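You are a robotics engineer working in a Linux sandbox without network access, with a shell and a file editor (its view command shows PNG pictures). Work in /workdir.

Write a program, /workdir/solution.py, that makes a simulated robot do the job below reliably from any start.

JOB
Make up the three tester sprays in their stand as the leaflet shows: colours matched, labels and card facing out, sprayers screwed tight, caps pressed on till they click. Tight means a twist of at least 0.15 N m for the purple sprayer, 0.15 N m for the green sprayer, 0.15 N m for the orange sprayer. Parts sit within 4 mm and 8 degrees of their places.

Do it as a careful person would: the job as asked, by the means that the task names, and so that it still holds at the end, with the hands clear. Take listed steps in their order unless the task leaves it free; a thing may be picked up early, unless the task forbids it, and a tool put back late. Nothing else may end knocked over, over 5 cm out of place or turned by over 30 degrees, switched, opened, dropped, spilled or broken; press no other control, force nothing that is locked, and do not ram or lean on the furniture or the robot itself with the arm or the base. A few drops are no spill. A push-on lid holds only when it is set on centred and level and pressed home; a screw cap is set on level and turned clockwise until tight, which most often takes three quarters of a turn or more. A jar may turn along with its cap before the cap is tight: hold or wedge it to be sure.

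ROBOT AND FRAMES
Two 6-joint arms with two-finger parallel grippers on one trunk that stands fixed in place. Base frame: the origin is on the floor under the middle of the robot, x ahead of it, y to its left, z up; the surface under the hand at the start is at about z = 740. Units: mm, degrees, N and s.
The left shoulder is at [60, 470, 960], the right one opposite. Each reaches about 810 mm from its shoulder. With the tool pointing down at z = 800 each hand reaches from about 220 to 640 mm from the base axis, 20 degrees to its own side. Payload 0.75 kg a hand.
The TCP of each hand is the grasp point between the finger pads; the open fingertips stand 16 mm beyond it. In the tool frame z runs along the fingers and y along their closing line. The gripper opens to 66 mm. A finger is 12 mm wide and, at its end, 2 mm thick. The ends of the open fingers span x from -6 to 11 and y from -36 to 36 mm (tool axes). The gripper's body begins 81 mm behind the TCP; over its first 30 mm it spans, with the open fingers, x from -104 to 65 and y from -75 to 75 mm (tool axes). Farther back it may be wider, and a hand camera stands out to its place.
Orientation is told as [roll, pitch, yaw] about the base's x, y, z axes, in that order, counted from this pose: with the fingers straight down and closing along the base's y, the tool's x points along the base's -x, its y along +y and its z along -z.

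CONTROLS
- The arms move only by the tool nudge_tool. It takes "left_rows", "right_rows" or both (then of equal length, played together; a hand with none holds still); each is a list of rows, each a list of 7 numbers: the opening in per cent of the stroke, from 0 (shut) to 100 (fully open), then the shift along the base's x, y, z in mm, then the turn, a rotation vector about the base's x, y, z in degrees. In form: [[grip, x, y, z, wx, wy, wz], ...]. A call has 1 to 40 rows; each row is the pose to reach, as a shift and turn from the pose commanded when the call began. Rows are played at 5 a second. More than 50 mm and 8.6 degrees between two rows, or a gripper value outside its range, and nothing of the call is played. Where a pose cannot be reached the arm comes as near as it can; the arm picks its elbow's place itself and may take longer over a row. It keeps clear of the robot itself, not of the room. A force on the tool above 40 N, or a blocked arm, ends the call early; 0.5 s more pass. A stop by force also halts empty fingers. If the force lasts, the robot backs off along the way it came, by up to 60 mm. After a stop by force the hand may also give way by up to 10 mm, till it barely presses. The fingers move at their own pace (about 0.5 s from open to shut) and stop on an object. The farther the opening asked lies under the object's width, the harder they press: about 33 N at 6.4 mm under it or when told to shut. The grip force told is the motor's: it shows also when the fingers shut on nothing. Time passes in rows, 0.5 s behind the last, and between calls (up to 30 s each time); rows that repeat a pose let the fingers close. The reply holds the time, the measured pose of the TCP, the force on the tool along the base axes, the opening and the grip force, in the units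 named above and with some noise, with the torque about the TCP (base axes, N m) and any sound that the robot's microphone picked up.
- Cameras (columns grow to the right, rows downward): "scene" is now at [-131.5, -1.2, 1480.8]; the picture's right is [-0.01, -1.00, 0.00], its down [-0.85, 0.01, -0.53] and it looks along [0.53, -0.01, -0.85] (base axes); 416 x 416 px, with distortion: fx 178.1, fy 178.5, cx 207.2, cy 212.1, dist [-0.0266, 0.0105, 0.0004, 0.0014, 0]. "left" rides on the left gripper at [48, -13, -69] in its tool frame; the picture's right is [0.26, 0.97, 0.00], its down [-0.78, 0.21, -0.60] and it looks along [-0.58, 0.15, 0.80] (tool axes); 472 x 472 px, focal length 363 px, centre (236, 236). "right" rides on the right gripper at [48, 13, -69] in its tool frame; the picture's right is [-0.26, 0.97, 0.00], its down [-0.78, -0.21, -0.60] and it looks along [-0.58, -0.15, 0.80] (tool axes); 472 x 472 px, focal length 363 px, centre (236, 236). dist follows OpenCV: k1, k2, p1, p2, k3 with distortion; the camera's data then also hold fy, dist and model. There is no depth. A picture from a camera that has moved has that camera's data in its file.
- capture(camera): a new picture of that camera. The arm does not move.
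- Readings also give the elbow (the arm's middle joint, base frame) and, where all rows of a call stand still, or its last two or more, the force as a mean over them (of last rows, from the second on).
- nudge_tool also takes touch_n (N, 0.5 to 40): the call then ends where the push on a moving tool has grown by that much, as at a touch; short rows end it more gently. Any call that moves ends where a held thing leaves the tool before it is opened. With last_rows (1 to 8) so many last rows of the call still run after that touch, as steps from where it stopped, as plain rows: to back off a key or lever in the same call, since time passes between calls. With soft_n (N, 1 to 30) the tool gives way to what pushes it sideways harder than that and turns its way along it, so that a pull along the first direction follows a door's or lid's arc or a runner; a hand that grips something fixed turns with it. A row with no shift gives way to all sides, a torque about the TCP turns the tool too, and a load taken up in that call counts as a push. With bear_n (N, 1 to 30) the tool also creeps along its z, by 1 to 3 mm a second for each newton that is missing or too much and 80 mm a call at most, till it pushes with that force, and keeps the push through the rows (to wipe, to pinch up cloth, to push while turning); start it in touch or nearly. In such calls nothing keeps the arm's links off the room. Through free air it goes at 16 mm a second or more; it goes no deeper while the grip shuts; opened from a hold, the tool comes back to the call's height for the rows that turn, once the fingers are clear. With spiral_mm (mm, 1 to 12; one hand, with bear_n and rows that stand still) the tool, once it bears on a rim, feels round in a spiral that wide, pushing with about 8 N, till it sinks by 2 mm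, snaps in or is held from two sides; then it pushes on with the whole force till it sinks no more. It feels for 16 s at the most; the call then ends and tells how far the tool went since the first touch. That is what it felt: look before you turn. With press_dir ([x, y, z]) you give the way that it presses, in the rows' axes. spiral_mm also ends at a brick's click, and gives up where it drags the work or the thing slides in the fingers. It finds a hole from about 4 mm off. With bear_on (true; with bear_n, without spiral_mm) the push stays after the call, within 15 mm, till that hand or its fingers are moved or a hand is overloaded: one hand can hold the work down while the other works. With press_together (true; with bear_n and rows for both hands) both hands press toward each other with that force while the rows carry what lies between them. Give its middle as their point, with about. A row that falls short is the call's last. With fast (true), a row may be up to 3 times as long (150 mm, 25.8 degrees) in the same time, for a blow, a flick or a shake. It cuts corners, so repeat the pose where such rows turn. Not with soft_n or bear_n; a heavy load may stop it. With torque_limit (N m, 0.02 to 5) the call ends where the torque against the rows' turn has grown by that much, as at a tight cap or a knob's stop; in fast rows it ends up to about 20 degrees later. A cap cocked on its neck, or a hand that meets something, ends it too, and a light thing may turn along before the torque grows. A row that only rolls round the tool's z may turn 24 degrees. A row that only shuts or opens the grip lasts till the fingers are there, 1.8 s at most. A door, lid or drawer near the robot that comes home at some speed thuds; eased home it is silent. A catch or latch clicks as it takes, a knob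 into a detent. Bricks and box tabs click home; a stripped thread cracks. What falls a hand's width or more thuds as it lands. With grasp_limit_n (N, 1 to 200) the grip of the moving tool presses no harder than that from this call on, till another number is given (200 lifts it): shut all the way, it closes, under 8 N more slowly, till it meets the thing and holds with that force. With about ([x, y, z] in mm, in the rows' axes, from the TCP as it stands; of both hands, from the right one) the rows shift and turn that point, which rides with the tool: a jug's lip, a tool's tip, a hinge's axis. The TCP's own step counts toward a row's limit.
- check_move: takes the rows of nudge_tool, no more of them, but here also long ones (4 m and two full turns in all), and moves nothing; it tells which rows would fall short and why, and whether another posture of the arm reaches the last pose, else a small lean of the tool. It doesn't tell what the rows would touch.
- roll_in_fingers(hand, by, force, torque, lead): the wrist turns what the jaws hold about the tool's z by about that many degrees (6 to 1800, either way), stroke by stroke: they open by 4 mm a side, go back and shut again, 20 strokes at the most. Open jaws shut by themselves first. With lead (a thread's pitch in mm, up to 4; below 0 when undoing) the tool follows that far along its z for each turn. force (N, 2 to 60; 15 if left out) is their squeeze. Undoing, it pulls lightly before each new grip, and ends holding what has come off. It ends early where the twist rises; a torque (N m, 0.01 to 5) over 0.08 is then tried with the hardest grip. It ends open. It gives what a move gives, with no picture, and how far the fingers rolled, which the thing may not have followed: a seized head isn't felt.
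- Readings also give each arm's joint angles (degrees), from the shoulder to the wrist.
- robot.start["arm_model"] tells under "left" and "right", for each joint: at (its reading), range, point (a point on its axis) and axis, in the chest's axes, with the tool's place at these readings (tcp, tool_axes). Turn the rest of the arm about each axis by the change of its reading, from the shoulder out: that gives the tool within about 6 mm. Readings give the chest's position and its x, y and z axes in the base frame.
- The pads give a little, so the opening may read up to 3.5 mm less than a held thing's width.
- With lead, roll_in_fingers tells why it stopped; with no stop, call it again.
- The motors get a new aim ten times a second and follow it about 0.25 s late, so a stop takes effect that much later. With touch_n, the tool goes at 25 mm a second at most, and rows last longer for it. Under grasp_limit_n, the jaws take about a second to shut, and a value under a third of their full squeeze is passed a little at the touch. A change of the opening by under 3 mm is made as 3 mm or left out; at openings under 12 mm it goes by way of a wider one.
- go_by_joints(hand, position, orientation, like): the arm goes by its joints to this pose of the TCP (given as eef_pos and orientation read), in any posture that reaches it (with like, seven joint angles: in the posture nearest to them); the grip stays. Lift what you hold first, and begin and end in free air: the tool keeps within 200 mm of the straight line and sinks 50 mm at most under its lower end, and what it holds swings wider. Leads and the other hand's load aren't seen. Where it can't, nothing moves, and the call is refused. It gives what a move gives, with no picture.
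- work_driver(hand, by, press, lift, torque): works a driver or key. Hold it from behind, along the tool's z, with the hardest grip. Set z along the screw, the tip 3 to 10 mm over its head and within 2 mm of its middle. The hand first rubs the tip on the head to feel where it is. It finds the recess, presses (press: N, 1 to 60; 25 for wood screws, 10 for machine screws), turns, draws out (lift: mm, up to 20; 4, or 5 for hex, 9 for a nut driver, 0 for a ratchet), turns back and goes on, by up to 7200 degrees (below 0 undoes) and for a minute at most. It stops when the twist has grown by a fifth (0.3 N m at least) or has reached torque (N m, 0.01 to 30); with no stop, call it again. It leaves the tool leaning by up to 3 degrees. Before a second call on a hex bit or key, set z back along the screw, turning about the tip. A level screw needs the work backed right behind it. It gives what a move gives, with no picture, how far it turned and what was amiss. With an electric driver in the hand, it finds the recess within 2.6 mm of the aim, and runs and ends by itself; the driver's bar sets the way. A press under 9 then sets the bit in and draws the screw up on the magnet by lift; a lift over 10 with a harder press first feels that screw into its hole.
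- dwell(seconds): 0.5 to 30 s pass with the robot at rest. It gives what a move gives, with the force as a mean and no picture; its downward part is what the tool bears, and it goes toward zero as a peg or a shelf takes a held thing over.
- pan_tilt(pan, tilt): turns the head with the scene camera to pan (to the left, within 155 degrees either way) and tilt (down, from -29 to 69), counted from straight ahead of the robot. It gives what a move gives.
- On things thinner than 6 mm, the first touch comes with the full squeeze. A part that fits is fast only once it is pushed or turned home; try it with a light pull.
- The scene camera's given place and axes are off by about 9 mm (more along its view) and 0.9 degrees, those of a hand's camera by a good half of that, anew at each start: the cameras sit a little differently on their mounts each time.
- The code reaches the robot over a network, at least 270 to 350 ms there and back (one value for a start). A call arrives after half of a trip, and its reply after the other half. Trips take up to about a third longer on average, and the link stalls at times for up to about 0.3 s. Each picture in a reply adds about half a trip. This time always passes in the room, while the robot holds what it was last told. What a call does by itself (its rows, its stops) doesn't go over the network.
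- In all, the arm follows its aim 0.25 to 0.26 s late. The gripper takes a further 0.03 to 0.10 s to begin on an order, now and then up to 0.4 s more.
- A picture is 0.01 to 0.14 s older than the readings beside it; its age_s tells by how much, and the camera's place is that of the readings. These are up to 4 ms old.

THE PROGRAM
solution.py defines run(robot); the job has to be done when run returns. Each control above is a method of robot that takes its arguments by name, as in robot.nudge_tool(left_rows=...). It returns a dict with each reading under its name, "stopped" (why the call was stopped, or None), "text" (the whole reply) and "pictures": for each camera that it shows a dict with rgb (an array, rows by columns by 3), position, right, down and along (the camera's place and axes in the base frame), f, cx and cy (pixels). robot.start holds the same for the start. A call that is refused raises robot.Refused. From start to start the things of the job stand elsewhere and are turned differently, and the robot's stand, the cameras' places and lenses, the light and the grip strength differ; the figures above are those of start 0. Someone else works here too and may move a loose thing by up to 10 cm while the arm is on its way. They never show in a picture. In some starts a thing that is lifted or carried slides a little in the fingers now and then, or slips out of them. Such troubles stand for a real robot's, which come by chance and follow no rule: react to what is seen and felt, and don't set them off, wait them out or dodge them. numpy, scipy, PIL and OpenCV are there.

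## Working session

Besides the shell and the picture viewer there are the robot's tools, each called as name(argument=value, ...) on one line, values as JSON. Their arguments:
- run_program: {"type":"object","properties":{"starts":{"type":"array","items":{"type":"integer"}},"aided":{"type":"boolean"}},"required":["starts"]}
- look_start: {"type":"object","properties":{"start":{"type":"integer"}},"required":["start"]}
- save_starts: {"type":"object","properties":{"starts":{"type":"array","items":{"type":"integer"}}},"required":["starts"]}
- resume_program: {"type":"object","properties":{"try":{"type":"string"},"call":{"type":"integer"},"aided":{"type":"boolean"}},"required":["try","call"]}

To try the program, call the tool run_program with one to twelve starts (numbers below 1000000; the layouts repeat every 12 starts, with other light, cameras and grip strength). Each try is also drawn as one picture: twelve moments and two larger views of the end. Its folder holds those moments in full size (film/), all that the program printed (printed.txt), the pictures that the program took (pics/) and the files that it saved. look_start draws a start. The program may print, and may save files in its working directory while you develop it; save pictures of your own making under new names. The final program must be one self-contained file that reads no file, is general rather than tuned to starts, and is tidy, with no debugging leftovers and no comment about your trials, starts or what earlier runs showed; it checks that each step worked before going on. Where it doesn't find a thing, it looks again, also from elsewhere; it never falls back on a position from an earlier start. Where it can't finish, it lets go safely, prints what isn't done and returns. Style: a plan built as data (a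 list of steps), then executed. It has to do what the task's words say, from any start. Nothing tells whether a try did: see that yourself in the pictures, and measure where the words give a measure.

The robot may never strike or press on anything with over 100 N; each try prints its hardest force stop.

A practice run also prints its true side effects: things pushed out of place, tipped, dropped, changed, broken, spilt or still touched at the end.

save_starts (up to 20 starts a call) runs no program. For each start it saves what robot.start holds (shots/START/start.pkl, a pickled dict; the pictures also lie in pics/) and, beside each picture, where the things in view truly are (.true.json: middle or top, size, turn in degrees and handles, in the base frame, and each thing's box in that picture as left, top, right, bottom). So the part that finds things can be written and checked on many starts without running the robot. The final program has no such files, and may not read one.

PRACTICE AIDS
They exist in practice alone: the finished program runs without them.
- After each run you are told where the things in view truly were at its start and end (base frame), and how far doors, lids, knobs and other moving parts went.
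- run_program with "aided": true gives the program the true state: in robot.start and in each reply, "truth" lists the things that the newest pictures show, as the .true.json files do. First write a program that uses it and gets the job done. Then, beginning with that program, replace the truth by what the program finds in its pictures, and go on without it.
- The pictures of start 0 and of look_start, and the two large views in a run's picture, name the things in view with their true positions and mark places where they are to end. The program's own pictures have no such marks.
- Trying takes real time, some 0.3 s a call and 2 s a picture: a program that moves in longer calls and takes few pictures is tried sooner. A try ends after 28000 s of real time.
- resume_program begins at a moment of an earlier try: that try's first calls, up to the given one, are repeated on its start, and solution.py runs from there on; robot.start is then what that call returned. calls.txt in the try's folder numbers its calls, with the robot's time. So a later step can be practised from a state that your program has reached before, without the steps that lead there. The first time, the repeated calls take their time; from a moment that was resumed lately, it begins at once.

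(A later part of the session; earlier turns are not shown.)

```bash
cd /workdir; cat src/d_find.py
```

```text
# ---------------------------------------------------------- finding things

BENCH_LOW, BENCH_HIGH = np.array([170.0, -680]), np.array([860.0, 380])
ON_TABLE = (4, 4, 0.7, 0.3, 0.3, 6)
ANYHOW = (3, 3, 3, 8, 8, 8)
WIDE = (12, 8, 5, 3, 2, 2)    # pixels that successive rounds of a fit search


def sweep(views, z, cell):
    """The edges that the views agree on in the level plane at z, as complex numbers of twice their angle."""
    size = ((BENCH_HIGH - BENCH_LOW) / cell).astype(int)
    plane = np.array([[cell, 0, BENCH_LOW[0]], [0, cell, BENCH_LOW[1]], [0, 0, z]])
    total, count = np.zeros(size[::-1], np.complex64), np.zeros(size[::-1], np.float32)
    for view in views:
        camera = view.T[:3, :3].T @ (plane - np.outer(view.eye, UP))
        warp = np.array([[view.f, 0, view.centre[0]], [0, view.f, view.centre[1]], [0, 0, 1]]) @ camera
        flat, weight = (cv2.warpPerspective(image, warp, tuple(size), flags=cv2.INTER_LINEAR | cv2.WARP_INVERSE_MAP)
                        for image in (view.channels[GREY] / np.float32(1000), view.clear.astype(np.float32)))
        depth = np.add.outer(camera[2, 1] * np.arange(size[1]), camera[2, 0] * np.arange(size[0])) + camera[2, 2]
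        weight = cv2.erode(weight, None) * np.clip((520 - depth) / 200, 0, 1).astype(np.float32) * (depth > 0)
        slope = cv2.Sobel(flat, -1, 1, 0) + 1j * cv2.Sobel(flat, -1, 0, 1)
        total += weight * slope ** 2 / (abs(slope) ** 2 + 0.2 ** 2)
        count += weight
    return total / (count + 1)


def outline_places(views, shape, levels, yaws, cell=1.5, most=1):
    """Where on the table the shape's edges at these levels show best: a list of (score, pose)."""
    fields, best, turns = [sweep(views, TABLE + level, cell) for level in levels], 0, 0
    for yaw in yaws:
        score = 0
        for level, field in zip(levels, fields):
            edges = shape.edges[(abs(shape.edges[:, 2] - level) < 0.1) & (shape.edges[:, 5] == 0)]
            half = int(norm(edges[:, :2]).max() / cell) + 2
            kernel = np.zeros((2 * half + 1,) * 2, np.complex64)
            column, row = (edges[:, :3] @ rz(yaw).T / cell + half).round().astype(int).T[:2]
            np.add.at(kernel, (row, column), -np.exp(2j * np.radians(heading(edges[:, 3:6]) + yaw)) / len(edges))
            score += sum(cv2.filter2D(part(field).copy(), -1, part(kernel).copy()) for part in (np.real, np.imag))
        best, turns = np.maximum(best, score / len(levels)), np.where(score / len(levels) > best, yaw, turns)
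    peaks = np.argwhere((best == ndimage.maximum_filter(best, int(40 / cell))) & (best > 0))
    places = [(best[r, c], pose([*BENCH_LOW + cell * np.array([c, r]), TABLE], rz(turns[r, c]))) for r, c in peaks]
    return sorted(places, key=lambda place: -place[0])[:most]


def hue_shares(views, points, facing, bodies):
    """For each view that faces the points, the share of them that shows in each hue."""
    shares = np.zeros((len(views), RED + 1))
    for view, share in zip(views, shares):
        if angle(view.eye - points.mean(0), facing) < 80:
            hues = view.pick(view.hues, view.project(points))[view.shows(points, bodies)]
            share += np.bincount(hues, minlength=RED + 1) / len(points)
    return shares


def face_points(x, ys, zs):
    return np.array(list(itertools.product([x], np.linspace(*ys, 6), np.linspace(*zs, 4))))


def read_pockets(views, stand, bodies):
    """The colour of each pocket's label."""
    shares = [hue_shares(views, carry(stand.T, face_points(-29, (y - 20, y + 20), (11, 23))), -stand.T[:3, 0], bodies).sum(0)
              for y in POCKET_YS]
    return max(itertools.permutations(range(3)), key=lambda order: sum(s[c] for s, c in zip(shares, order)))


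def read_label(views, bottle, bodies):
    """Gives the bottle its colour and turn if a face shows a label with white round it, and tells whether one does."""
    evidence = np.zeros((4, 3))
    turned = bottle.T @ pose(R=rz(np.arange(4) * 90.0))
    places = carry(turned, face_points(-21, (-15, 15), (29, 61)))
    margins = carry(turned, np.r_[face_points(-21, (-12, 12), (6, 18)), face_points(-14, (-10, 10), (73, 80))])
    for view in views:
        shown = view.shows(places.reshape(-1, 3), [b for b in bodies if b is not bottle]).reshape(4, -1)
        shown = shown * np.clip(4 * np.sum(unit(view.eye - places.mean(1)) * -turned[:, :3, 0], 1) - 0.5, 0, 1)[:, None]
        tints, round_it = (view.pick(view.tints, view.project(points)) for points in (places, margins))
        for colour in range(3):
            plain = ((round_it == colour) & view.frames(view.project(margins))).mean(1) < 0.2
            evidence[:, colour] += plain * (shown * ((tints == colour) - 0.3)).mean(1)
    face, colour = np.unravel_index(evidence.argmax(), evidence.shape)
    if evidence.max() > 0.15:
        bottle.T, bottle.colour, bottle.shape = turned[face], int(colour), SHAPES["bottle", colour]
    return evidence.max() > 0.15


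def unexplained(view, colour, bodies):
    """Masks of a colour's pixels, and of the pixels that no known thing of that colour accounts for."""
    fresh = view.clear.copy()
    for body in bodies:
        if colour in body.shape.edges[:, 6]:
            edges = body.shape.edges[body.shape.edges[:, 6] == colour]
            points = carry(body.T, edges[:, :3])
            if ((points - view.eye) @ view.T[:3, 2]).min() > 10 and view.shows(points, [body], body.shape).any():
                hull = cv2.convexHull(view.project(points).round().astype(np.int32))
                cv2.fillConvexPoly(fresh, hull, 0)
                cv2.polylines(fresh, [hull], True, 0, 5)
    return (view.hues == colour) & (fresh > 0), fresh > 0


def colour_spots(views, masks, bodies):
    """Places where blobs of several views meet, the best attested first."""
    blobs = []
    for k, (view, (mask, _)) in enumerate(zip(views, masks)):
        closed = cv2.morphologyEx(mask.astype(np.uint8), cv2.MORPH_CLOSE, np.ones((5, 5)))
        _, _, stats, centres = cv2.connectedComponentsWithStats(closed)
        blobs += [(k, area / view.f ** 2, *view.eye, *view.rays(centre))
                  for area, centre in zip(stats[1:, 4], centres[1:]) if area > 40]
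    blobs = np.reshape(blobs, (-1, 8))
    a, b = (blobs[k] for k in np.nonzero(blobs[:, :1] < blobs[:, 0]))
    base, cosine = b[:, 2:5] - a[:, 2:5], np.sum(a[:, 5:] * b[:, 5:], 1)
    on_a, on_b = np.sum(base * a[:, 5:], 1), np.sum(base * b[:, 5:], 1)
    far_a, far_b = np.array([on_a - cosine * on_b, cosine * on_a - on_b]) / np.maximum(1 - cosine ** 2, 1e-6)
    p, q = a[:, 2:5] + far_a[:, None] * a[:, 5:], b[:, 2:5] + far_b[:, None] * b[:, 5:]
    areas, points = np.array([a[:, 1] * far_a ** 2, b[:, 1] * far_b ** 2]), (p + q) / 2
    points = points[(norm(p - q) < 10) & (cosine < 0.992) & (np.minimum(far_a, far_b) > 50) & (areas.min(0) > 120)
                    & (areas.max(0) < 2600) & (abs(points[:, 2] - TABLE - 75) < 75)
                    & (points[:, :2] > BENCH_LOW).all(1) & (points[:, :2] < BENCH_HIGH).all(1)]
    spots = []
    while len(points):
        near = norm(points[:, None] - points) < 7
        spot = points[near[near.sum(1).argmax()]].mean(0)
        points = points[norm(points - spot) > 14]
        ball = spot + 5 * np.r_[np.eye(3), -np.eye(3)]
        shown = np.array([v.pick(m[0], v.project(ball)).mean() for v, m in zip(views, masks)
                          if v.pick(m[1], v.project(ball)).all() and v.shows(spot[None], bodies).all()])
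        if (shown > 0.3).sum() >= 2 and shown.mean() > 0.4:
            spots.append(spot)
    return spots


class Silhouettes:
    """Rays of the nearest views round a spot, and which of them show the colour."""

    def __init__(self, views, masks, bodies, spot):
        origins, rays, coloured = [], [], []
        grid = np.stack(np.meshgrid(*[np.linspace(-33, 33, 25)] * 2), -1).reshape(-1, 2)
        for view, (mask, fresh) in sorted(zip(views, masks), key=lambda pair: norm(pair[0].eye - spot)):
            points = spot + grid @ along(view.eye - spot)[:, :2].T
            pixels = view.project(points)
            keep = view.pick(fresh, pixels) & (norm(grid) < 34)
            if len(rays) < 6 and view.pick(mask, pixels)[norm(grid) < 10].mean() > 0.25:
                keep[keep] = view.shows(points[keep], bodies)
                origins.append(points[keep] - spot)
                rays.append(unit(points[keep] - view.eye))
                coloured.append(view.pick(mask, pixels[keep]))
        self.spot = spot
        self.origins, self.rays = (np.concatenate(x + [np.zeros((0, 3))]).astype(np.float32) for x in (origins, rays))
        self.coloured = np.concatenate(coloured + [np.zeros(0, bool)])

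    def overlap(self, shape, places, axes):
        """Intersection over union with the coloured part of a round shape, for each of its poses."""
        places, axes = (places - self.spot).astype(np.float32), axes.astype(np.float32)
        height = axes @ self.origins.T - np.sum(places * axes, 1)[:, None]
        climb = axes @ self.rays.T + np.float32(1e-7)
        A = np.maximum(1 - climb ** 2, np.float32(1e-6))
        mid = (places @ self.rays.T - np.sum(self.origins * self.rays, 1) + height * climb) / A
        passing = (np.sum(self.origins ** 2, 1) - 2 * places @ self.origins.T + np.sum(places ** 2, 1)[:, None]
                   - height ** 2) / A - mid ** 2
        first = {True: np.float32(np.inf), False: np.float32(np.inf)}
        for _, _, radius, low, high, channel in shape.limbs:
            half = np.sqrt(np.maximum(radius ** 2 / A - passing, 0))
            ends = (low - height) / climb, (high - height) / climb
            enter, leave = np.maximum(mid - half, np.minimum(*ends)), np.minimum(mid + half, np.maximum(*ends))
            first[channel == GREY] = np.minimum(first[channel == GREY], np.where(enter < leave, enter, np.inf))
        painted = first[False] < first[True]
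        return (painted & self.coloured).sum(1) / np.maximum((painted | self.coloured).sum(1), 1)

    def best_pose(self, shape):
        """The overlap and the pose that a random search ends with."""
        rng = np.random.default_rng(0)
        axes = unit(np.r_[[UP] * 3, rng.normal(size=(90, 3)), rz(np.arange(0, 360, 20.0))[..., 0]])
        centres = self.spot + np.outer(np.r_[6, 12, np.zeros(len(axes) - 2)], UP)
        for shift, turn in ((2.5, 0.25), (1.6, 0.16), (1.0, 0.1), (0.6, 0.05), (0, 0)):
            scores = self.overlap(shape, centres - shape.waist * axes, axes)
            best = np.argsort(-scores)[:5]
            spread = np.r_[0, np.ones(13)][:, None, None]
            centres = (centres[best] + spread * shift * rng.normal(size=(14, 5, 3))).reshape(-1, 3)
            axes = unit(axes[best] + spread * turn * rng.normal(size=(14, 5, 3))).reshape(-1, 3)
        return scores.max(), pose(centres[0] - shape.waist * axes[0], along(axes[0]))


def end_for_end(part):
    """The round part turned over, with its coloured part in the same place."""
    return part.at(part.T @ pose(2 * part.shape.waist * UP, rx(180)))


def looks_reversed(views, cap, bodies):
    """Whether the views show the cap's dark hollow at the end that is taken for its top, or none at the other."""
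    votes, around = 0.0, rz(np.arange(0, 360, 20.0))[..., 0]
    for view, (height, side) in itertools.product(views, ((0, -1), (25, 1))):
        inner, rim = (carry(cap.T, around * radius + height * UP) for radius in (5, 11.5))
        facing = side * unit(view.eye - inner.mean(0)) @ cap.axis
        if facing > 0.2 and view.shows(inner, [b for b in bodies if b is not cap]).all():
            light = view.rgb.sum(2)
            dimmed = 1 - np.median(view.pick(light, view.project(inner))) / (1 + np.percentile(view.pick(light, view.project(rim)), 70))
            votes += side * facing * np.clip(dimmed - 0.27, -0.2, 0.2) / norm(view.eye - cap.p)
    return votes > 0 if votes else cap.axis[2] < -0.5


def guess_round_parts(views, colour, kinds, bodies):
    """What the views may show of these kinds and this colour besides the known bodies: (merit, part), best first."""
    masks = [unexplained(v, colour, bodies) for v in views]
    guesses = []
    for spot in colour_spots(views, masks, bodies)[:25]:
        silhouettes = Silhouettes(views, masks, bodies, spot)
        for kind in kinds:
            overlap, T = silhouettes.best_pose(SHAPES[kind, colour])
            part = Body(kind, colour, T)
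            if overlap > 0.62:
                ways = [part] if kind == "cap" else [part, end_for_end(part)]
                guesses += [(overlap + fit(way, views, bodies, ANYHOW), way) for way in ways]
    best = []
    for merit, part in sorted(guesses, key=lambda guess: -guess[0]):
        if all(part.kind != b.kind and b.shape.distance(carry(inv(b.T), [part.core]))[0] > 3 for _, b in best):
            best.append((merit, end_for_end(part) if part.kind == "cap" and looks_reversed(views, part, bodies) else part))
    return best


def find_fixture(views, kind, level, yaws, bodies):
    """The best fitting thing of this kind that stands on the table, and how well it fits."""
    found = [Body(kind, None, T) for _, T in outline_places(views, SHAPES[kind, None], [level], yaws, most=5)]
    scores = [fit(body, views, bodies, ON_TABLE) for body in found]
    return found[np.argmax(scores)], max(scores)


def find_card(views, bodies):
    """The card in its foot: how well the two fit, the foot and the card."""
    found = []
    for outline, T in outline_places(views, SHAPES["foot", None], (2.8, 24), np.arange(0, 180, 4.0), most=4):
        foot = Body("foot", None, T)
        merit = outline + fit(foot, views, bodies, ON_TABLE, WIDE[1:])
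        for card in (Body("card", None, foot.T @ pose(FOOT_FLOOR * UP, rz(turn))) for turn in (0, 180)):
            score = fit(card, views, bodies + [foot], (1, 2, 1, 0.5, 3, 1))
            red = hue_shares(views, carry(card.T, face_points(-1, (-45, 45), (30, 52))), -card.T[:3, 0], bodies)[:, RED]
            found.append((merit + score + min(red.max(), 0.3), foot, card))
    return max(found, key=lambda entry: entry[0])


def standing_bottles(views):
    """Poses at which the views may show an upright bottle."""
    places = outline_places(views, SHAPES["bottle", None], [NECK_TOP], [0], cell=1.0, most=8)
    return [T @ pose(R=rz(turn)) for score, T in places for turn in (0, 30, 60) if score > 0.36]


def lying_outline(middles, eye, yaw):
    """For bottles that lie at these places: points of the outline seen from eye, and its normals there."""
    ahead, aside, rays = rz(yaw)[:, 0], rz(yaw)[:, 1], unit(middles - eye)
    lines = [(ahead, side, (-26, -17, -8, 0, 8, 17, 26), [0, 12.3, 12.3], 8.7) for side in (-1, 1)]
    lines += [(ahead, side, (47, 54), [0, 0, 0], 11.3) for side in (-1, 1)]
    lines += [(across, 0, (-10, 0, 10), [26.3, 12.3, 12.3], 8.7) for across in (aside, UP)]
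    for way, side, stops, halves, radius in lines:
        normals = unit(np.cross(way, rays))
        normals *= side or -np.sign(normals @ ahead)[:, None]
        touch = middles + radius * normals + (np.sign((normals @ rz(yaw)).round(6)) * halves) @ rz(yaw).T
        yield touch + np.multiply.outer(stops, way)[:, None], normals


def lying_bottles(views, bodies, cell=4.0):
    """Poses at which the views may show a bottle on its side."""
    grid = np.stack(np.meshgrid(*map(np.arange, BENCH_LOW, BENCH_HIGH, (cell, cell)), [TABLE + 21]), -1)[:, :, 0]
    yaws, count = np.arange(0, 360, 9.0), np.zeros(grid.shape[:2])
    scores = np.zeros((len(yaws), *count.shape), np.float32)
    for view in views:
        grey, bare = view.channels[GREY] / np.float32(1000), cv2.erode(view.bare(bodies, 1), np.ones((7, 7)))
        slope = cv2.Sobel(grey, -1, 1, 0) + 1j * cv2.Sobel(grey, -1, 0, 1)
        field = ndimage.gaussian_filter(bare * slope ** 2 / (abs(slope) ** 2 + 0.12 ** 2), 2)
        seen = (view.pick(bare, view.project(grid)) > 0) & (norm(grid - view.eye) < 430)
        count += seen
        for yaw, score in zip(yaws, scores):
            for points, normals in lying_outline(grid[seen], view.eye, yaw):
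                turn = unit(normals @ view.T[:3, :2]) @ [1, -1j]
                score[seen] += (view.pick(field, view.project(points)).sum(0) * turn ** 2).real
    best = scores.max(0) / (count + 1) * (count > 1)
    peaks = np.argwhere((best == ndimage.maximum_filter(best, 5)) & (best > 0))
    return [pose(grid[r, c], rz(yaws[scores[:, r, c].argmax()] + turn) @ ry(90)) @ pose(-35 * UP)
            for r, c in sorted(peaks, key=lambda peak: -best[tuple(peak)])[:8] for turn in (0, 180)]


def find_bottles(views, bodies, places):
    """The bottles that the views show at some of these poses: (score, bottle), best first, with the labels not yet read."""
    bottles = [Body("bottle", None, T) for T in places]
    bottles = [bottle for bottle in bottles if all(b.shape.distance(carry(inv(b.T), [bottle.core]))[0] > 12 for b in bodies)]
    scores = [fit(bottle, views, bodies, (3, 3, 0.7, 0.3, 0.3, 15), WIDE[1:]) for bottle in bottles]
    found = []
    for score, bottle in sorted(zip(scores, bottles), key=lambda pair: -pair[0]):
        if all(norm(b.core - bottle.core) > 36 for _, b in found):
            found.append((score, bottle))
    return found


class Clutter:
    """The distance to what is no part of the job: the leaflet, and any ground that is not seen to be bare."""
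    LOW, CELL, SIZE = np.array([100.0, -760, TABLE]), 10.0, (90, 152, 45)

    def __init__(self, views, cloud, bodies):
        cells = self.LOW + self.CELL * np.moveaxis(np.indices(self.SIZE), 0, -1)
        depth, aside = self.leaflet(cloud, cells)
        filled = (np.maximum(depth, aside) < 0) & (cells[..., 2] < TABLE + 290)
        bold, unseen = self.ground(views, cells[:, :, 2:7], bodies)
        apart = np.min([b.shape.distance(carry(inv(b.T), cells[:, :, 2].reshape(-1, 3))) for b in bodies], 0).reshape(self.SIZE[:2])
        bold = ndimage.binary_opening(bold.all(2) & (np.minimum(np.maximum(depth, aside)[:, :, 2], apart) > 30), np.ones((2, 2)))
        unseen = ndimage.binary_opening(unseen[:, :, :3].all(2), np.ones((5, 5)))
        heights = np.maximum.reduce([150 * ndimage.binary_dilation(bold), 110 * (cells[:, :, 0, 0] < 170),
                                     unseen * np.where(cells[:, :, 0, 0] > 620, 330, 150 * (cells[:, :, 0, 0] > 300))])
        filled |= cells[..., 2] < TABLE + heights[..., None]
        self.field = ndimage.distance_transform_edt(~filled, self.CELL) - self.CELL / 2

    @staticmethod
    def ground(views, cells, bodies):
        """Which cells look dark or vivid from nearly everywhere, and which are in no picture."""
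        votes, seen, framed = np.zeros((3,) + cells.shape[:-1])
        for view in views:
            pixels, bare = view.project(cells), view.bare(bodies, 4)
            framed += view.pick(view.clear, pixels)
            seen += view.pick(bare, pixels)
            votes += view.pick(bare * cv2.morphologyEx(bare * view.bold, cv2.MORPH_CLOSE, np.ones((33, 33))), pixels)
        return (votes >= 2) & (votes > 0.65 * seen), framed == 0

    @staticmethod
    def leaflet(cloud, cells):
        """How far the cells lie before the leaning A3 board that bears most features, and beside it."""
        cloud = cloud[cloud[:, 2] > TABLE + 15]
        picks = cloud[np.random.default_rng(0).integers(len(cloud), size=(600, 3))]
        normals = unit(np.cross(picks[:, 1] - picks[:, 0], picks[:, 2] - picks[:, 0]))
        on = (abs(np.einsum("kni,ki->kn", cloud - picks[:, :1], normals)) < 3) & (abs(abs(normals[:, 2:]) - 0.4) < 0.25)
        points = cloud[on[on.sum(1).argmax()]]
        middle = points.mean(0)
        normal = np.linalg.svd(points - middle)[2][2]
        normal *= np.sign(normal[2])
        rightward = unit(np.cross(UP, normal))
        spread, across = np.sort((points - middle) @ rightward), (cells - middle) @ rightward
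        margin = np.percentile(max(np.split(spread, np.flatnonzero(np.diff(spread) > 45) + 1), key=len), 1)
        return (cells - middle) @ normal, abs(across - margin - 198) - 222

    def distance(self, points):
        return ndimage.map_coordinates(self.field, ((points - self.LOW) / self.CELL).T, order=1, mode="nearest")
```

```bash
cd /workdir; cat src/e_arm.py src/f_plan.py
```

```text
# -------------------------------------------------------------------- arms

OPEN = 66.0
PARKED = np.array([0.0, -20, 110, 0, 90, 0])


def sag(hand, q):
    """How far the joints rest below their aim, for each row of joint angles."""
    def heights(angles):
        elbow, wrist, T = links(hand, angles)
        return np.stack([elbow[..., 2], wrist[..., 2], T[..., 2, 3]], -1)

    levers = np.degrees(heights(q[..., None, :] + 0.01 * np.eye(6)) - heights(q)[..., None, :]) / 10
    return np.sum(levers * [[0, 0, 0], [1.01, 1.22, 0.74], [0, 1.96, 0], [0, 0, 2.48], [0, 0, 1.96], [0, 0, 0]], -1)


def stiction(sags):
    """How far the aim must lead a joint to move it."""
    return [0.3, 0.13, 0.28, 0.15, 0.13, 0.33] + abs(sags) * [0, 0.52, 0.37, 0, 0, 0]


def subdivide(hand, path, pace):
    """The path of joint angles in steps that one row may make."""
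    rows = [path[0]]
    for a, b in zip(path, path[1:]):
        T = forward(hand, np.linspace(a, b, 11))
        steps = offset(T[1:], T[:-1]) * 10 / pace
        rows += list(np.linspace(a, b, int(max(norm(steps[:, :3]).max() / 34, norm(steps[:, 3:]).max() / 6)) + 2)[1:])
    return np.array(rows)


class Arm:
    """Moves one arm along true poses, making up for its sag and friction."""
    COMPLIANCE = np.array([0.3, 0.3, 0.3, 1.0, 1.0, 2.0])    # degrees for each N m

    def __init__(self, robot, hand, calibration):
        self.robot, self.hand, self.calibration = robot, hand, calibration
        self.opening, self.tweak, self.sounds = OPEN, np.zeros(6), []
        self.read(robot.start)
        self.aim, self.bias, self.trust = self.q + sag(hand, self.q), np.zeros(6), 0

    def read(self, reply):
        R = Rotation.from_euler("xyz", reply[self.hand + "_orientation"], degrees=True).as_matrix()
        self.q = inverse(self.hand, pose(reply[self.hand + "_eef_pos"], R * [-1, 1, -1])) + self.tweak
        self.gap, self.squeeze = reply[self.hand + "_finger_gap"], reply[self.hand + "_grasp_force"]
        self.force, self.torque = np.array(reply[self.hand + "_ft_force"]), np.array(reply[self.hand + "_ft_torque"])
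        self.sounds.append(str(reply.get("heard", "")))

    @property
    def T(self):
        return self.calibration.tool(self.hand, self.q)

    @property
    def parked(self):
        return abs(self.q - PARKED).max() < 6

    def angles(self, T):
        return self.calibration.angles(self.hand, T)

    def bodies(self, q):
        """The arm as an obstacle, at these joint angles."""
        elbow, wrist, _ = links(self.hand, q)
        tool = self.calibration.tool(self.hand, q)
        limbs = [Body("limb", None, pose(a, along(b - a)), LIMB) for a, b in ((SHOULDER[self.hand], elbow), (elbow, wrist))]
        return finger_bodies(tool, self.gap) + [Body("palm", None, tool, PALM)] + limbs

    def reset(self, q):
        """Goes to these joint angles by an absolute order, after which the aim is known exactly."""
        aim, side = q + sag(self.hand, q), SIDE[self.hand]
        T = forward(self.hand, aim)
        angles = Rotation.from_matrix(T[:3, :3] * [-1, 1, -1]).as_euler("xyz", degrees=True)
        like = np.insert(q * [side, 1, 1, side, 1, side], 2, 0)
        try:
            self.read(self.robot.go_by_joints(hand=self.hand, position=T[:3, 3].tolist(), orientation=angles.tolist(),
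                                              like=like.tolist()))
            self.aim, self.trust = aim, 3
        except self.robot.Refused:
            self.aim, self.trust = self.q + sag(self.hand, self.q), 0
        self.bias = np.zeros(6)

    def give_way(self, why):
        self.reset(self.q)
        raise Trouble(f"the {self.hand} arm {why}")

    def play(self, aims, **options):
        """Sends these joint aims as rows, and tells whether a torque limit ended them."""
        aims = subdivide(self.hand, [self.aim, *aims], 1.38)[1:]
        for first in range(0, len(aims), 25):
            some = aims[first:first + 25]
            twists = offset(forward(self.hand, some), forward(self.hand, self.aim))
            rows = np.c_[np.full(len(some), 100 * self.opening / OPEN), twists].tolist()
            reply = self.robot.nudge_tool(**{self.hand + "_rows": rows}, **options)
            self.read(reply)
            self.aim = some[-1]
            if "torque_limit" in options and reply["stopped"]:
                twist = self.torque
                self.reset(self.q)
                self.torque = twist
                return True
            if reply["stopped"] or "out of reach" in reply["text"]:
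                self.give_way(reply["stopped"] or "fell short")
        return False

    def follow(self, path, pace=1.0, push=None, **options):
        """Goes through these joint angles; push is a force and torque (N, N m) to bear at the same time."""
        rows = subdivide(self.hand, [self.q, *path], pace)
        moves, sags = np.diff(rows, axis=0), sag(self.hand, rows)
        ways = np.clip(np.r_[moves[:1], moves] / 0.04, -1, 1)
        aims = rows + sags + ways * stiction(sags) + self.bias
        if push is not None:
            J = jacobian(self.hand, rows[-1])
            aims[1:] += self.COMPLIANCE * (np.degrees(J[:3].T @ push[:3]) / 1000 + J[3:].T @ push[3:])
        if self.play(aims, **options):
            return True
        lag = norm(self.T[:3, 3] - self.calibration.tool(self.hand, rows[-1])[:3, 3])
        if lag > 30:
            self.give_way("did not get there")
        if push is None and lag < 4 + 8 / (1 + self.trust):
            self.trust = min(self.trust + 1, 4)
            self.bias += (abs(moves[-1]) > 0.1) * np.clip(rows[-1] - self.q, -0.6, 0.6) / self.trust
        return False

    def line(self, T, step=12.0, **options):
        """Goes straight to a pose."""
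        start = self.T
        twist = offset(T, start)
        count = int(max(norm(twist[:3]) / step, norm(twist[3:]) / 5)) + 1
        path = self.angles(np.array([nudged(start, twist * (k + 1) / count) for k in range(count)]))
        if leeway(path).min() < -3:
            raise Trouble(f"the {self.hand} arm cannot reach there")
        self.follow(path, **options)

    def settle(self, T, within=0.7, point=(0, 0, 0), tries=4):
        """Goes to a pose, and corrects till a point of the tool is that near its place."""
        for _ in range(tries):
            self.line(T)
            if norm(carry(self.T, point) - carry(T, point)) < within:
                break

    def jaws(self, opening, force=200):
        self.opening = opening
        rest = self.q + sag(self.hand, self.q) + self.bias
        self.play(np.tile(rest, (3 if opening else 6, 1)), grasp_limit_n=force)

    def look(self):
        view = View(self.hand, self.robot.capture(camera=self.hand)["pictures"][self.hand], self.gap)
        self.tweak, self.q = self.tweak + view.q - self.q, view.q
        self.calibration.pose_view(view)
        return view


# ---------------------------------------------------------------- planning

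PAD = np.array([3.2, 0, 15.4])    # the middle between the fingertips, in the tool frame
BACK_OFF = 36.0
NEAR, FAR = (165, 215, 280), (280, 340)    # distances of the camera for a close look and for a wide one
ROUND = ("cartridge", "sprayer", "cap")


def finger_balls():
    rows = []
    for back in (0, 3, 6.5, 10.5, 15, 20, 26, 33, 41, 50, 60, 72, 86):
        wide = min(back, 65)
        xs, ys = np.linspace(-1.2 - 0.358 * wide, 8.6 + 0.202 * wide, 4), np.linspace(0.099 * wide, 2 + 0.437 * wide, 3)
        rows += [(x, y, 15.4 - back, 0.05 * back) for x in xs for y in ys if x in xs[[0, 3]] or y != ys[1]]
    return np.array(rows)


FINGER_BALLS = finger_balls()
BODY_BALLS = np.array([(x, y, -91, 14) for x in (-12, 5) for y in range(-66, 67, 22)]
                      + [(x, 0, -107, 27) for x in (-45, -65, -88)] + [(53.5, y, -82, 17) for y in (-12, 12)]
                      + [(28, 0, -98, 18), (0, -25, -122, 30), (0, 25, -122, 30), (0, 0, -160, 40), (0, 0, -200, 42)], float)


def hand_balls(gap):
    """Balls (x, y, z, radius in the tool frame) that cover the gripper."""
    finger = FINGER_BALLS + [0, gap / 2, 0, 0]
    return np.r_[finger, finger * [1, -1, 1, 1], BODY_BALLS]


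def part_balls(part):
    """Balls (in the part's frame) that roughly fill it."""
    balls = []
    for block in part.shape.blocks:
        radius = min(max(block[3:6].min(), 2.5), 11)
        spans = np.maximum(block[3:6] - radius, 0)
        grid = itertools.product(*(np.linspace(-s, s, int(np.ceil(2 * s / max(radius, 6))) + 1) for s in spans))
        balls += [(*block[:3] + point, radius) for point in grid]
    return np.array(balls)


class Grasps:
    """The ways to hold a kind of part. Along the second axis of poses lie those that its symmetry makes alike."""
    SECTIONS = {    # height on the part, width there, reaches of the fingertips past that place, cost
        "bottle": [(85, 22, (7,), 0), (40, 42, (7,), 0), (56, 42, (7,), 0.4), (22, 42, (7,), 2)],
        "cartridge": [(40.5, 21.2, (3, 6), 0), (26, 15.2, (3,), 2)],
        "sprayer": [(13, 30.8, (3, 8), 0), (18, 30.8, (7,), 0.2), (5, 30.8, (5,), 0.4), (-15, 3.6, (6,), 5),
                    (-40, 3.6, (6,), 7)],
        "cap": [(15, 25.5, (3, 8), 0), (8, 25.5, (5,), 0.5)]}

    def __init__(self, kind):
        leans, turns = np.arange(-170.0, 181, 10), np.arange(0, 360.0, 15)
        if kind == "card":
            ways = [(pose([0, y, 48], rz(turn) @ ry(180 - lean)), 1, 8, abs(y) / 40)
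                    for y in (-40, -20, 0, 20, 40) for turn in (90, -90) for lean in leans if abs(lean) < 85]
            turns = np.zeros(1)
        else:
            ways = [(pose(height * UP, ry(180 - lean)), width, reach, cost + (reach < 4) * 0.7)
                    for height, width, reaches, cost in self.SECTIONS[kind] for reach in reaches for lean in leans]
        poses = np.array([T @ pose(reach * UP - PAD) for T, _, reach, _ in ways])
        self.widths, self.costs = np.array([(width, cost) for _, width, _, cost in ways]).T
        self.poses = pose(R=rz(turns)) @ poses[:, None]
        if kind == "bottle":
            self.poses = self.poses.reshape(-1, 1, 4, 4)
            self.widths, self.costs = np.repeat(self.widths, len(turns)), np.repeat(self.costs, len(turns))
            flat = (self.widths < 30) | (abs(self.poses[:, 0, :2, 1]).max(1) > 0.999)
            self.poses, self.widths, self.costs = self.poses[flat], self.widths[flat], self.costs[flat]
        shape = SHAPES[kind, None if kind == "card" else 0]
        for k, (T, width) in enumerate(zip(self.poses[:, 0], self.widths)):
            balls = hand_balls(width + 3)
            if (shape.distance(carry(T, balls[:, :3])) - balls[:, 3] * (balls[:, 2] < -25)).min() < 1.2:
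                self.costs[k] = np.inf


GRASPS = {kind: Grasps(kind) for kind in ("bottle", "cartridge", "sprayer", "cap", "card")}
LIFT = {"bottle": 40, "cartridge": 48, "sprayer": 85, "cap": 32, "card": 36}
TOPMOST = {"bottle": 90, "cartridge": 42, "sprayer": 22, "cap": 23}    # the highest place for a grip
Leg = collections.namedtuple("Leg", "cost hand first last width place")    # first, last: the grasp at both ends


def brink(spots):
    """The cost of setting something down so near the table's front edge."""
    return np.maximum(340 - spots[..., 0], 0) / 18


class Planner:
    """Chooses grasps, ways and viewpoints that keep clear of what is on the bench."""

    def __init__(self, calibration, bodies, clutter, floor=TABLE - 3):
        self.calibration, self.bodies, self.clutter, self.floor = calibration, bodies, clutter, floor

    def beside(self, bodies):
        return Planner(self.calibration, self.bodies + bodies, self.clutter, self.floor)

    def without(self, bodies):
        return Planner(self.calibration, [b for b in self.bodies if b not in bodies], self.clutter, self.floor)

    @contextlib.contextmanager
    def keeping_high(self):
        """Keeps the hands above things whose places are not known."""
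        floor, self.floor = self.floor, TABLE + 68
        try:
            yield
        finally:
            self.floor = floor

    def room(self, T, balls, skip=(), most=30.0):
        """For each pose, how far these balls stay from all else. The table and the stand may be brushed."""
        points = carry(T.reshape(-1, 4, 4), balls[:, :3]).reshape(-1, 3)
        radii = np.resize(balls[:, 3], len(points))
        room = np.minimum(points[:, 2] - self.floor, self.clutter.distance(points)) - radii
        for body in self.bodies:
            if body not in skip:
                near = np.flatnonzero(norm(points - body.middle) < body.radius + radii + most)
                local = carry(inv(body.T), points[near])
                close = np.maximum(body.shape.bounds[0] - local, local - body.shape.bounds[1]).max(1) < radii[near] + most
                near, apart = near[close], body.shape.distance(local[close]) + (body.kind == "stand")
                room[near] = np.minimum(room[near], apart - radii[near])
        return np.minimum(room.reshape(*T.shape[:-2], len(balls)).min(-1), most)

    def forearm_room(self, hand, q):
        elbow, wrist, _ = links(hand, q)
        return self.room(pose([wrist + share * (elbow - wrist) for share in (0.2, 0.45, 0.7, 1)]), np.array([[0, 0, 0, 34.0]])).min(0)

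    def access(self, hand, T, width, lift, skip):
        """The cost of holding something with the tool at each of these poses; infinite where it cannot be done.

        With skip None, only the table counts as an obstacle.
        """
        balls, cost = hand_balls(width + 9), np.full(len(T), np.inf)
        ok = np.flatnonzero((T[:, 2, 2] < 0.05) & (norm(T[:, :3, 3] - HAND * T[:, :3, 2] - SHOULDER[hand]) < 615))
        room = np.minimum((T[ok, 2, :3] @ balls[:, :3].T - balls[:, 3]).min(1) + T[ok, 2, 3] - TABLE + 3, 14)
        ok, room = ok[room > 1.5], room[room > 1.5]
        stops = np.array([T[ok], T[ok] @ pose(-BACK_OFF * UP), shifted(T[ok], lift * UP)])
        q = self.calibration.angles(hand, stops)
        spare = np.where(np.ptp(q, axis=0).max(1) < 50, leeway(q).min(0), -1)
        for back in (0, BACK_OFF / 2, BACK_OFF) if skip is not None else ():
            alive = (room > 1.5) & (spare > 2)
            room[alive] = np.minimum(room[alive], self.room(stops[0, alive] @ pose(-back * UP), balls, skip, 14))
        if skip is not None:
            room = np.minimum(room, self.forearm_room(hand, q[0]))
        tilt = angle(T[ok, :3, 2], -UP)
        cost[ok] = np.where((room > 1.5) & (spare > 2), 12 / room.clip(1) + 8 / spare.clip(1) + (tilt / 55) ** 2
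                            + (T[ok, 2, 1] / 0.4) ** 2 + abs(q[0, :, 5]) / 250, np.inf)
        return cost

    def grasp_costs(self, part, place, skip):
        """Costs by hand, way and turn of holding the part at this place."""
        grasps, lift = GRASPS[part.kind], LIFT[part.kind] if place[2, 3] > TABLE + 3 and place[2, 2] > 0.5 else 25
        costs = np.full((2,) + grasps.poses.shape[:2], np.inf)
        for hand, cost in zip(HANDS, costs):
            for width in np.unique(grasps.widths):
                ways = (grasps.widths == width) & np.isfinite(grasps.costs)
                T = (place @ grasps.poses[ways]).reshape(-1, 4, 4)
                cost[ways] = self.access(hand, T, width, lift, skip).reshape(-1, cost.shape[1])
        return costs + grasps.costs[:, None] / 2

    def free_spots(self, part, count):
        """Places on the table with room round them, spread out, those nearest to both arms first."""
        spots = np.array(list(itertools.product(range(270, 640, 20), range(-500, 300, 20), [TABLE])))
        room = self.room(pose(spots), np.array([[0, 0, 90, 0.0], [0, 0, 60, 0], [0, 0, 130, 0]]), [part], 90)
        flat = pose(spots + 87 * UP)
        room = np.minimum(room, self.room(flat, np.array([[0, 0, 0, 0.0]]), [part], 90))
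        for body in self.bodies:
            if body is not part:
                room = np.minimum(room, body.shape.distance(carry(inv(body.T), spots + 12 * UP)))
        worth = np.where(room > 42, room.clip(0, 75) * 3 - norm(spots[:, :2] - [340, 0]) - 20 * brink(spots), -np.inf)
        chosen = []
        while len(chosen) < count and worth.max() > -np.inf:
            chosen.append(spots[worth.argmax()])
            worth[norm(spots - chosen[-1]) < 50 + 15 * len(chosen)] = -np.inf
        return chosen

    def rests(self, part):
        """Poses at which the part may be put down on its way."""
        if part.kind == "card":
            return [b.T @ pose(FOOT_FLOOR * UP, rz(turn)) for b in self.bodies if b.kind == "foot" for turn in (0, 180)]
        rests = []
        for spot in self.free_spots(part, 6):
            if part.kind != "sprayer":
                rests += [pose(spot, rz(turn)) for turn in (range(0, 360, 45) if part.kind == "bottle" else [0])]
            if part.kind == "sprayer" or part.axis[2] < 0.7:
                lying = pose(part.shape.blocks[:, 3].max() * UP, ry(90)) @ pose(-part.shape.blocks[0, 2] * UP)
                rests += [pose(spot, rz(turn)) @ lying @ pose(R=rz(roll)) for turn in range(0, 360, 60)
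                          for roll in range(0, 360 if part.kind == "bottle" else 1, 90)]
        balls = part_balls(part)
        return [rest for rest in rests if self.room(shifted(rest, 8 * UP), balls, [part]) > 6]

    def best_rest(self, part, hand, grasp, width):
        """The rest that suits this grasp best, and the tool's pose there."""
        rests = np.reshape(self.rests(part), (-1, 1, 4, 4))
        poses = rests @ pose(R=rz(np.arange(0, 360 if part.kind in ROUND else 1, 15.0))) @ grasp
        poses = poses.reshape(-1, 4, 4)
        costs = self.access(hand, poses, width, 25, [part]) + brink(poses[:, :3, 3])
        if costs.min(initial=np.inf) == np.inf:
            return None
        return rests[costs.argmin() * len(rests) // len(poses), 0], poses[costs.argmin()]

    def route(self, part, goal):
        """The first leg of the cheapest way to the goal or, with no goal, to a rest (upright, for a bottle)."""
        places = [part.T] + [goal] * (goal is not None)
        costs = [self.grasp_costs(part, T, [part]) for T in places]
        checked = set(range(len(places)))
        if costs[0].min() < np.inf and (goal is None or (costs[0].min(2) + costs[1].min(2)).min() > 12):
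            places += self.rests(part)
            costs += [self.grasp_costs(part, T, None) for T in places[len(costs):]]
        ends = [T is goal or goal is None and (part.kind != "bottle" or T[2, 2] > 0.9) for T in places]
        while True:
            best = np.array([c.min(2).ravel() for c in costs])
            legs = np.array([(b + best).min(1) for b in best]) + 3 + brink(np.array(places)[:, :3, 3])
            legs[:, 0] = np.inf
            left = np.where(ends, 0, np.inf)
            for _ in range(3):
                left = np.minimum(left, (legs + left).min(1))
            stops = [(legs[0] + left).argmin()]
            while 0 < left[stops[-1]] < np.inf:
                stops.append((legs[stops[-1]] + left).argmin())
            if checked.issuperset(stops):
                break
            for k in set(stops) - checked:
                costs[k] = self.grasp_costs(part, places[k], [part])
                checked.add(k)
        to, grasps = stops[0], GRASPS[part.kind]
        hand, way = np.unravel_index((best[0] + best[to]).argmin(), costs[0].shape[:2])
        first, last = (grasps.poses[way, costs[k][hand, way].argmin()] for k in (0, to))
        return Leg(legs[0, to] + left[to], HANDS[hand], first, last, grasps.widths[way], places[to])

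    def last_resort(self, part):
        """The roomiest grasp of all, be it shallow or slanting, for a part that no regular one reaches."""
        height, width, _, _ = Grasps.SECTIONS[part.kind][0]
        rng, balls, best = np.random.default_rng(0), hand_balls(width + 7), Leg(np.inf, *[None] * 5)
        limits = np.array([[-200, -200, -22, height], [200, 200, 22, TOPMOST[part.kind]]])    # turn, lean, slant, height
        for hand in HANDS:
            ways = rng.uniform(*limits, (12000, 4))
            for spread in 0.75 ** np.arange(7):
                turn, lean, slant, level = ways.T
                grasps = pose(np.outer(level, UP), rz(turn) @ ry(180 - lean) @ rx(slant)) @ pose(4 * UP - PAD)
                T = part.T @ grasps
                stops = np.array([T, T @ pose(-BACK_OFF * UP), shifted(T, 35 * UP)])
                q = self.calibration.angles(hand, stops)
                ok = np.flatnonzero((leeway(q).min(0) > 2) & (np.ptp(q, axis=0).max(1) < 50) & (T[:, 2, 2] < 0))[:700]
                room = self.room(stops[:, ok], balls, [part], 8).min(0)
                cost = 8 - room + abs(slant[ok]) / 10 + (level[ok] - height) / 8
                order = np.argsort(cost)[:15]
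                if len(ok) and room[order[0]] > -3 and cost.min() < best.cost:
                    best = Leg(cost.min(), hand, grasps[ok[order[0]]], None, width, None)
                ways = (ways[ok[order]] + spread * rng.normal(0, (8, 6, 5, 2), (25, len(order), 4))).reshape(-1, 4).clip(*limits)
                if not len(ways):
                    break
        return best

    def stroke(self, sprayer):
        """The hand and its grasps, five degrees apart, for the best clockwise stroke on the collar."""
        best = (np.inf, None, None)
        for hand, lean in itertools.product(HANDS, (0, 10, 20, 30, 40, 50, 60, -30, -45)):
            grasps = pose(R=rz(np.arange(540, 0, -5.0))) @ pose(11 * UP, ry(180 - lean)) @ pose(6 * UP - PAD)
            cost = self.access(hand, sprayer.T @ grasps, 35, 10, [sprayer])
            spin = self.calibration.angles(hand, sprayer.T @ grasps)[:, 5]
            for count, first in itertools.product((11, 16, 21, 26), range(72)):
                span = slice(first, first + count)
                value = cost[span].max() + 100 / count + 100 * (abs(np.diff(spin[span])).max() > 30)
                if value < best[0]:
                    best = (value, hand, grasps[span])
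        if best[0] > 100:
            raise Trouble(f"no hand can turn the {sprayer}")
        return best[1:]

    def poke(self, cap):
        """The hand and its pose for pressing on the middle of the cap's top with shut fingers."""
        poses = cap.T @ np.array([pose(25 * UP, rz(turn) @ ry(180 - lean)) @ pose(-PAD - [np.sign(lean) * 4.9, 0, 0])
                                  for turn in range(0, 360, 15) for lean in range(0, 61, 10)])
        costs = np.array([self.access(hand, poses, 0, 20, [cap]) for hand in HANDS])
        if not np.isfinite(costs.min()):
            raise Trouble(f"no hand can press the {cap}")
        hand, best = np.unravel_index(costs.argmin(), costs.shape)
        return HANDS[hand], inv(cap.T) @ poses[best]

    def way(self, hand, start, end, balls, skip=()):
        """Joint angles to go through from start to end with these balls on the tool, and whether that way is clear."""
        def raised(q, by):
            return np.clip(q - by * np.array([0, 1, -0.35, 0, -0.65, 0]), JOINT_LOW + 1, JOINT_HIGH - 1)

        lifts = (0, 6, 13, 22, 34)
        paths = [[start, raised(start, a), raised(end, b), end] for a in lifts for b in lifts]
        paths += [[start, raised(start, a), np.r_[start[0], PARKED[1:]], np.r_[end[0], PARKED[1:]], raised(end, a), end]
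                  for a in lifts[1:4]]
        worth = []
        for path in paths:
            rows = subdivide(hand, path, 0.6)
            T = self.calibration.tool(hand, rows)
            room = np.minimum(self.room(T, balls, skip), self.forearm_room(hand, rows))
            steps = norm(np.diff(T[:, :3, 3], axis=0))
            gone = np.r_[0, np.cumsum(steps)]
            wanted = np.minimum(28, np.minimum(room[0] + 0.25 * gone, room[-1] + 0.25 * (gone[-1] - gone)) - 2)
            worth.append((min(0, (room - wanted).min()), -len(T), room[1:-1].min(initial=30) - min(room[0], room[-1], 4)))
        best = max(range(len(paths)), key=lambda k: worth[k])
        return paths[best][1:], worth[best][2] > -3

    def viewpoint(self, part, points, arms, taken, facing=None, far=NEAR):
        """The hand and joint angles for a good look at the points, from another side than the eyes already taken."""
        target, best = points.mean(0), (-np.inf, None, None)
        eyes = np.array([target + rz(turn) @ ry(90 - height)[:, 2] * distance for turn in range(0, 360, 20)
                         for height in (25, 40, 55, 72) for distance in far])
        others = [b for b in self.bodies if b is not part and norm(b.middle - target) < b.radius + 200]
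        worth = np.array([np.mean(~np.any([b.shape.hides(carry(inv(b.T), points), carry(inv(b.T), eye)) for b in others]
                                          + [self.clutter.distance(points + 0.2 * (eye - points)) < 0], 0)) for eye in eyes])
        worth -= norm(eyes - target) / 600 + sum(np.exp(-(angle(eyes - target, eye - target) / 35) ** 2) for eye in taken)
        if facing is not None:
            worth += 1.5 * np.minimum(unit(eyes - target) @ facing, 0.7)
        for hand, arm in arms.items():
            T = np.array([[aim_camera(hand, eye, target, spin) for spin in (0, 70, -70, 140, -140)] for eye in eyes])
            q = self.calibration.angles(hand, T)
            value = np.where(leeway(q) > 5, worth[:, None] - abs(q - arm.q).max(-1) / 400, -np.inf)
            value -= 0.15 * arm.parked
            for k in zip(*np.unravel_index(np.argsort(-value, axis=None)[:150], value.shape)):
                if value[k] > best[0] and min(self.room(T[k], hand_balls(OPEN)), self.forearm_room(hand, q[k])) > 24:
                    best = (value[k], hand, q[k])
        if best[1] is None:
            raise Trouble(f"there is no way to look at the {part}")
        return best[1:]
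```

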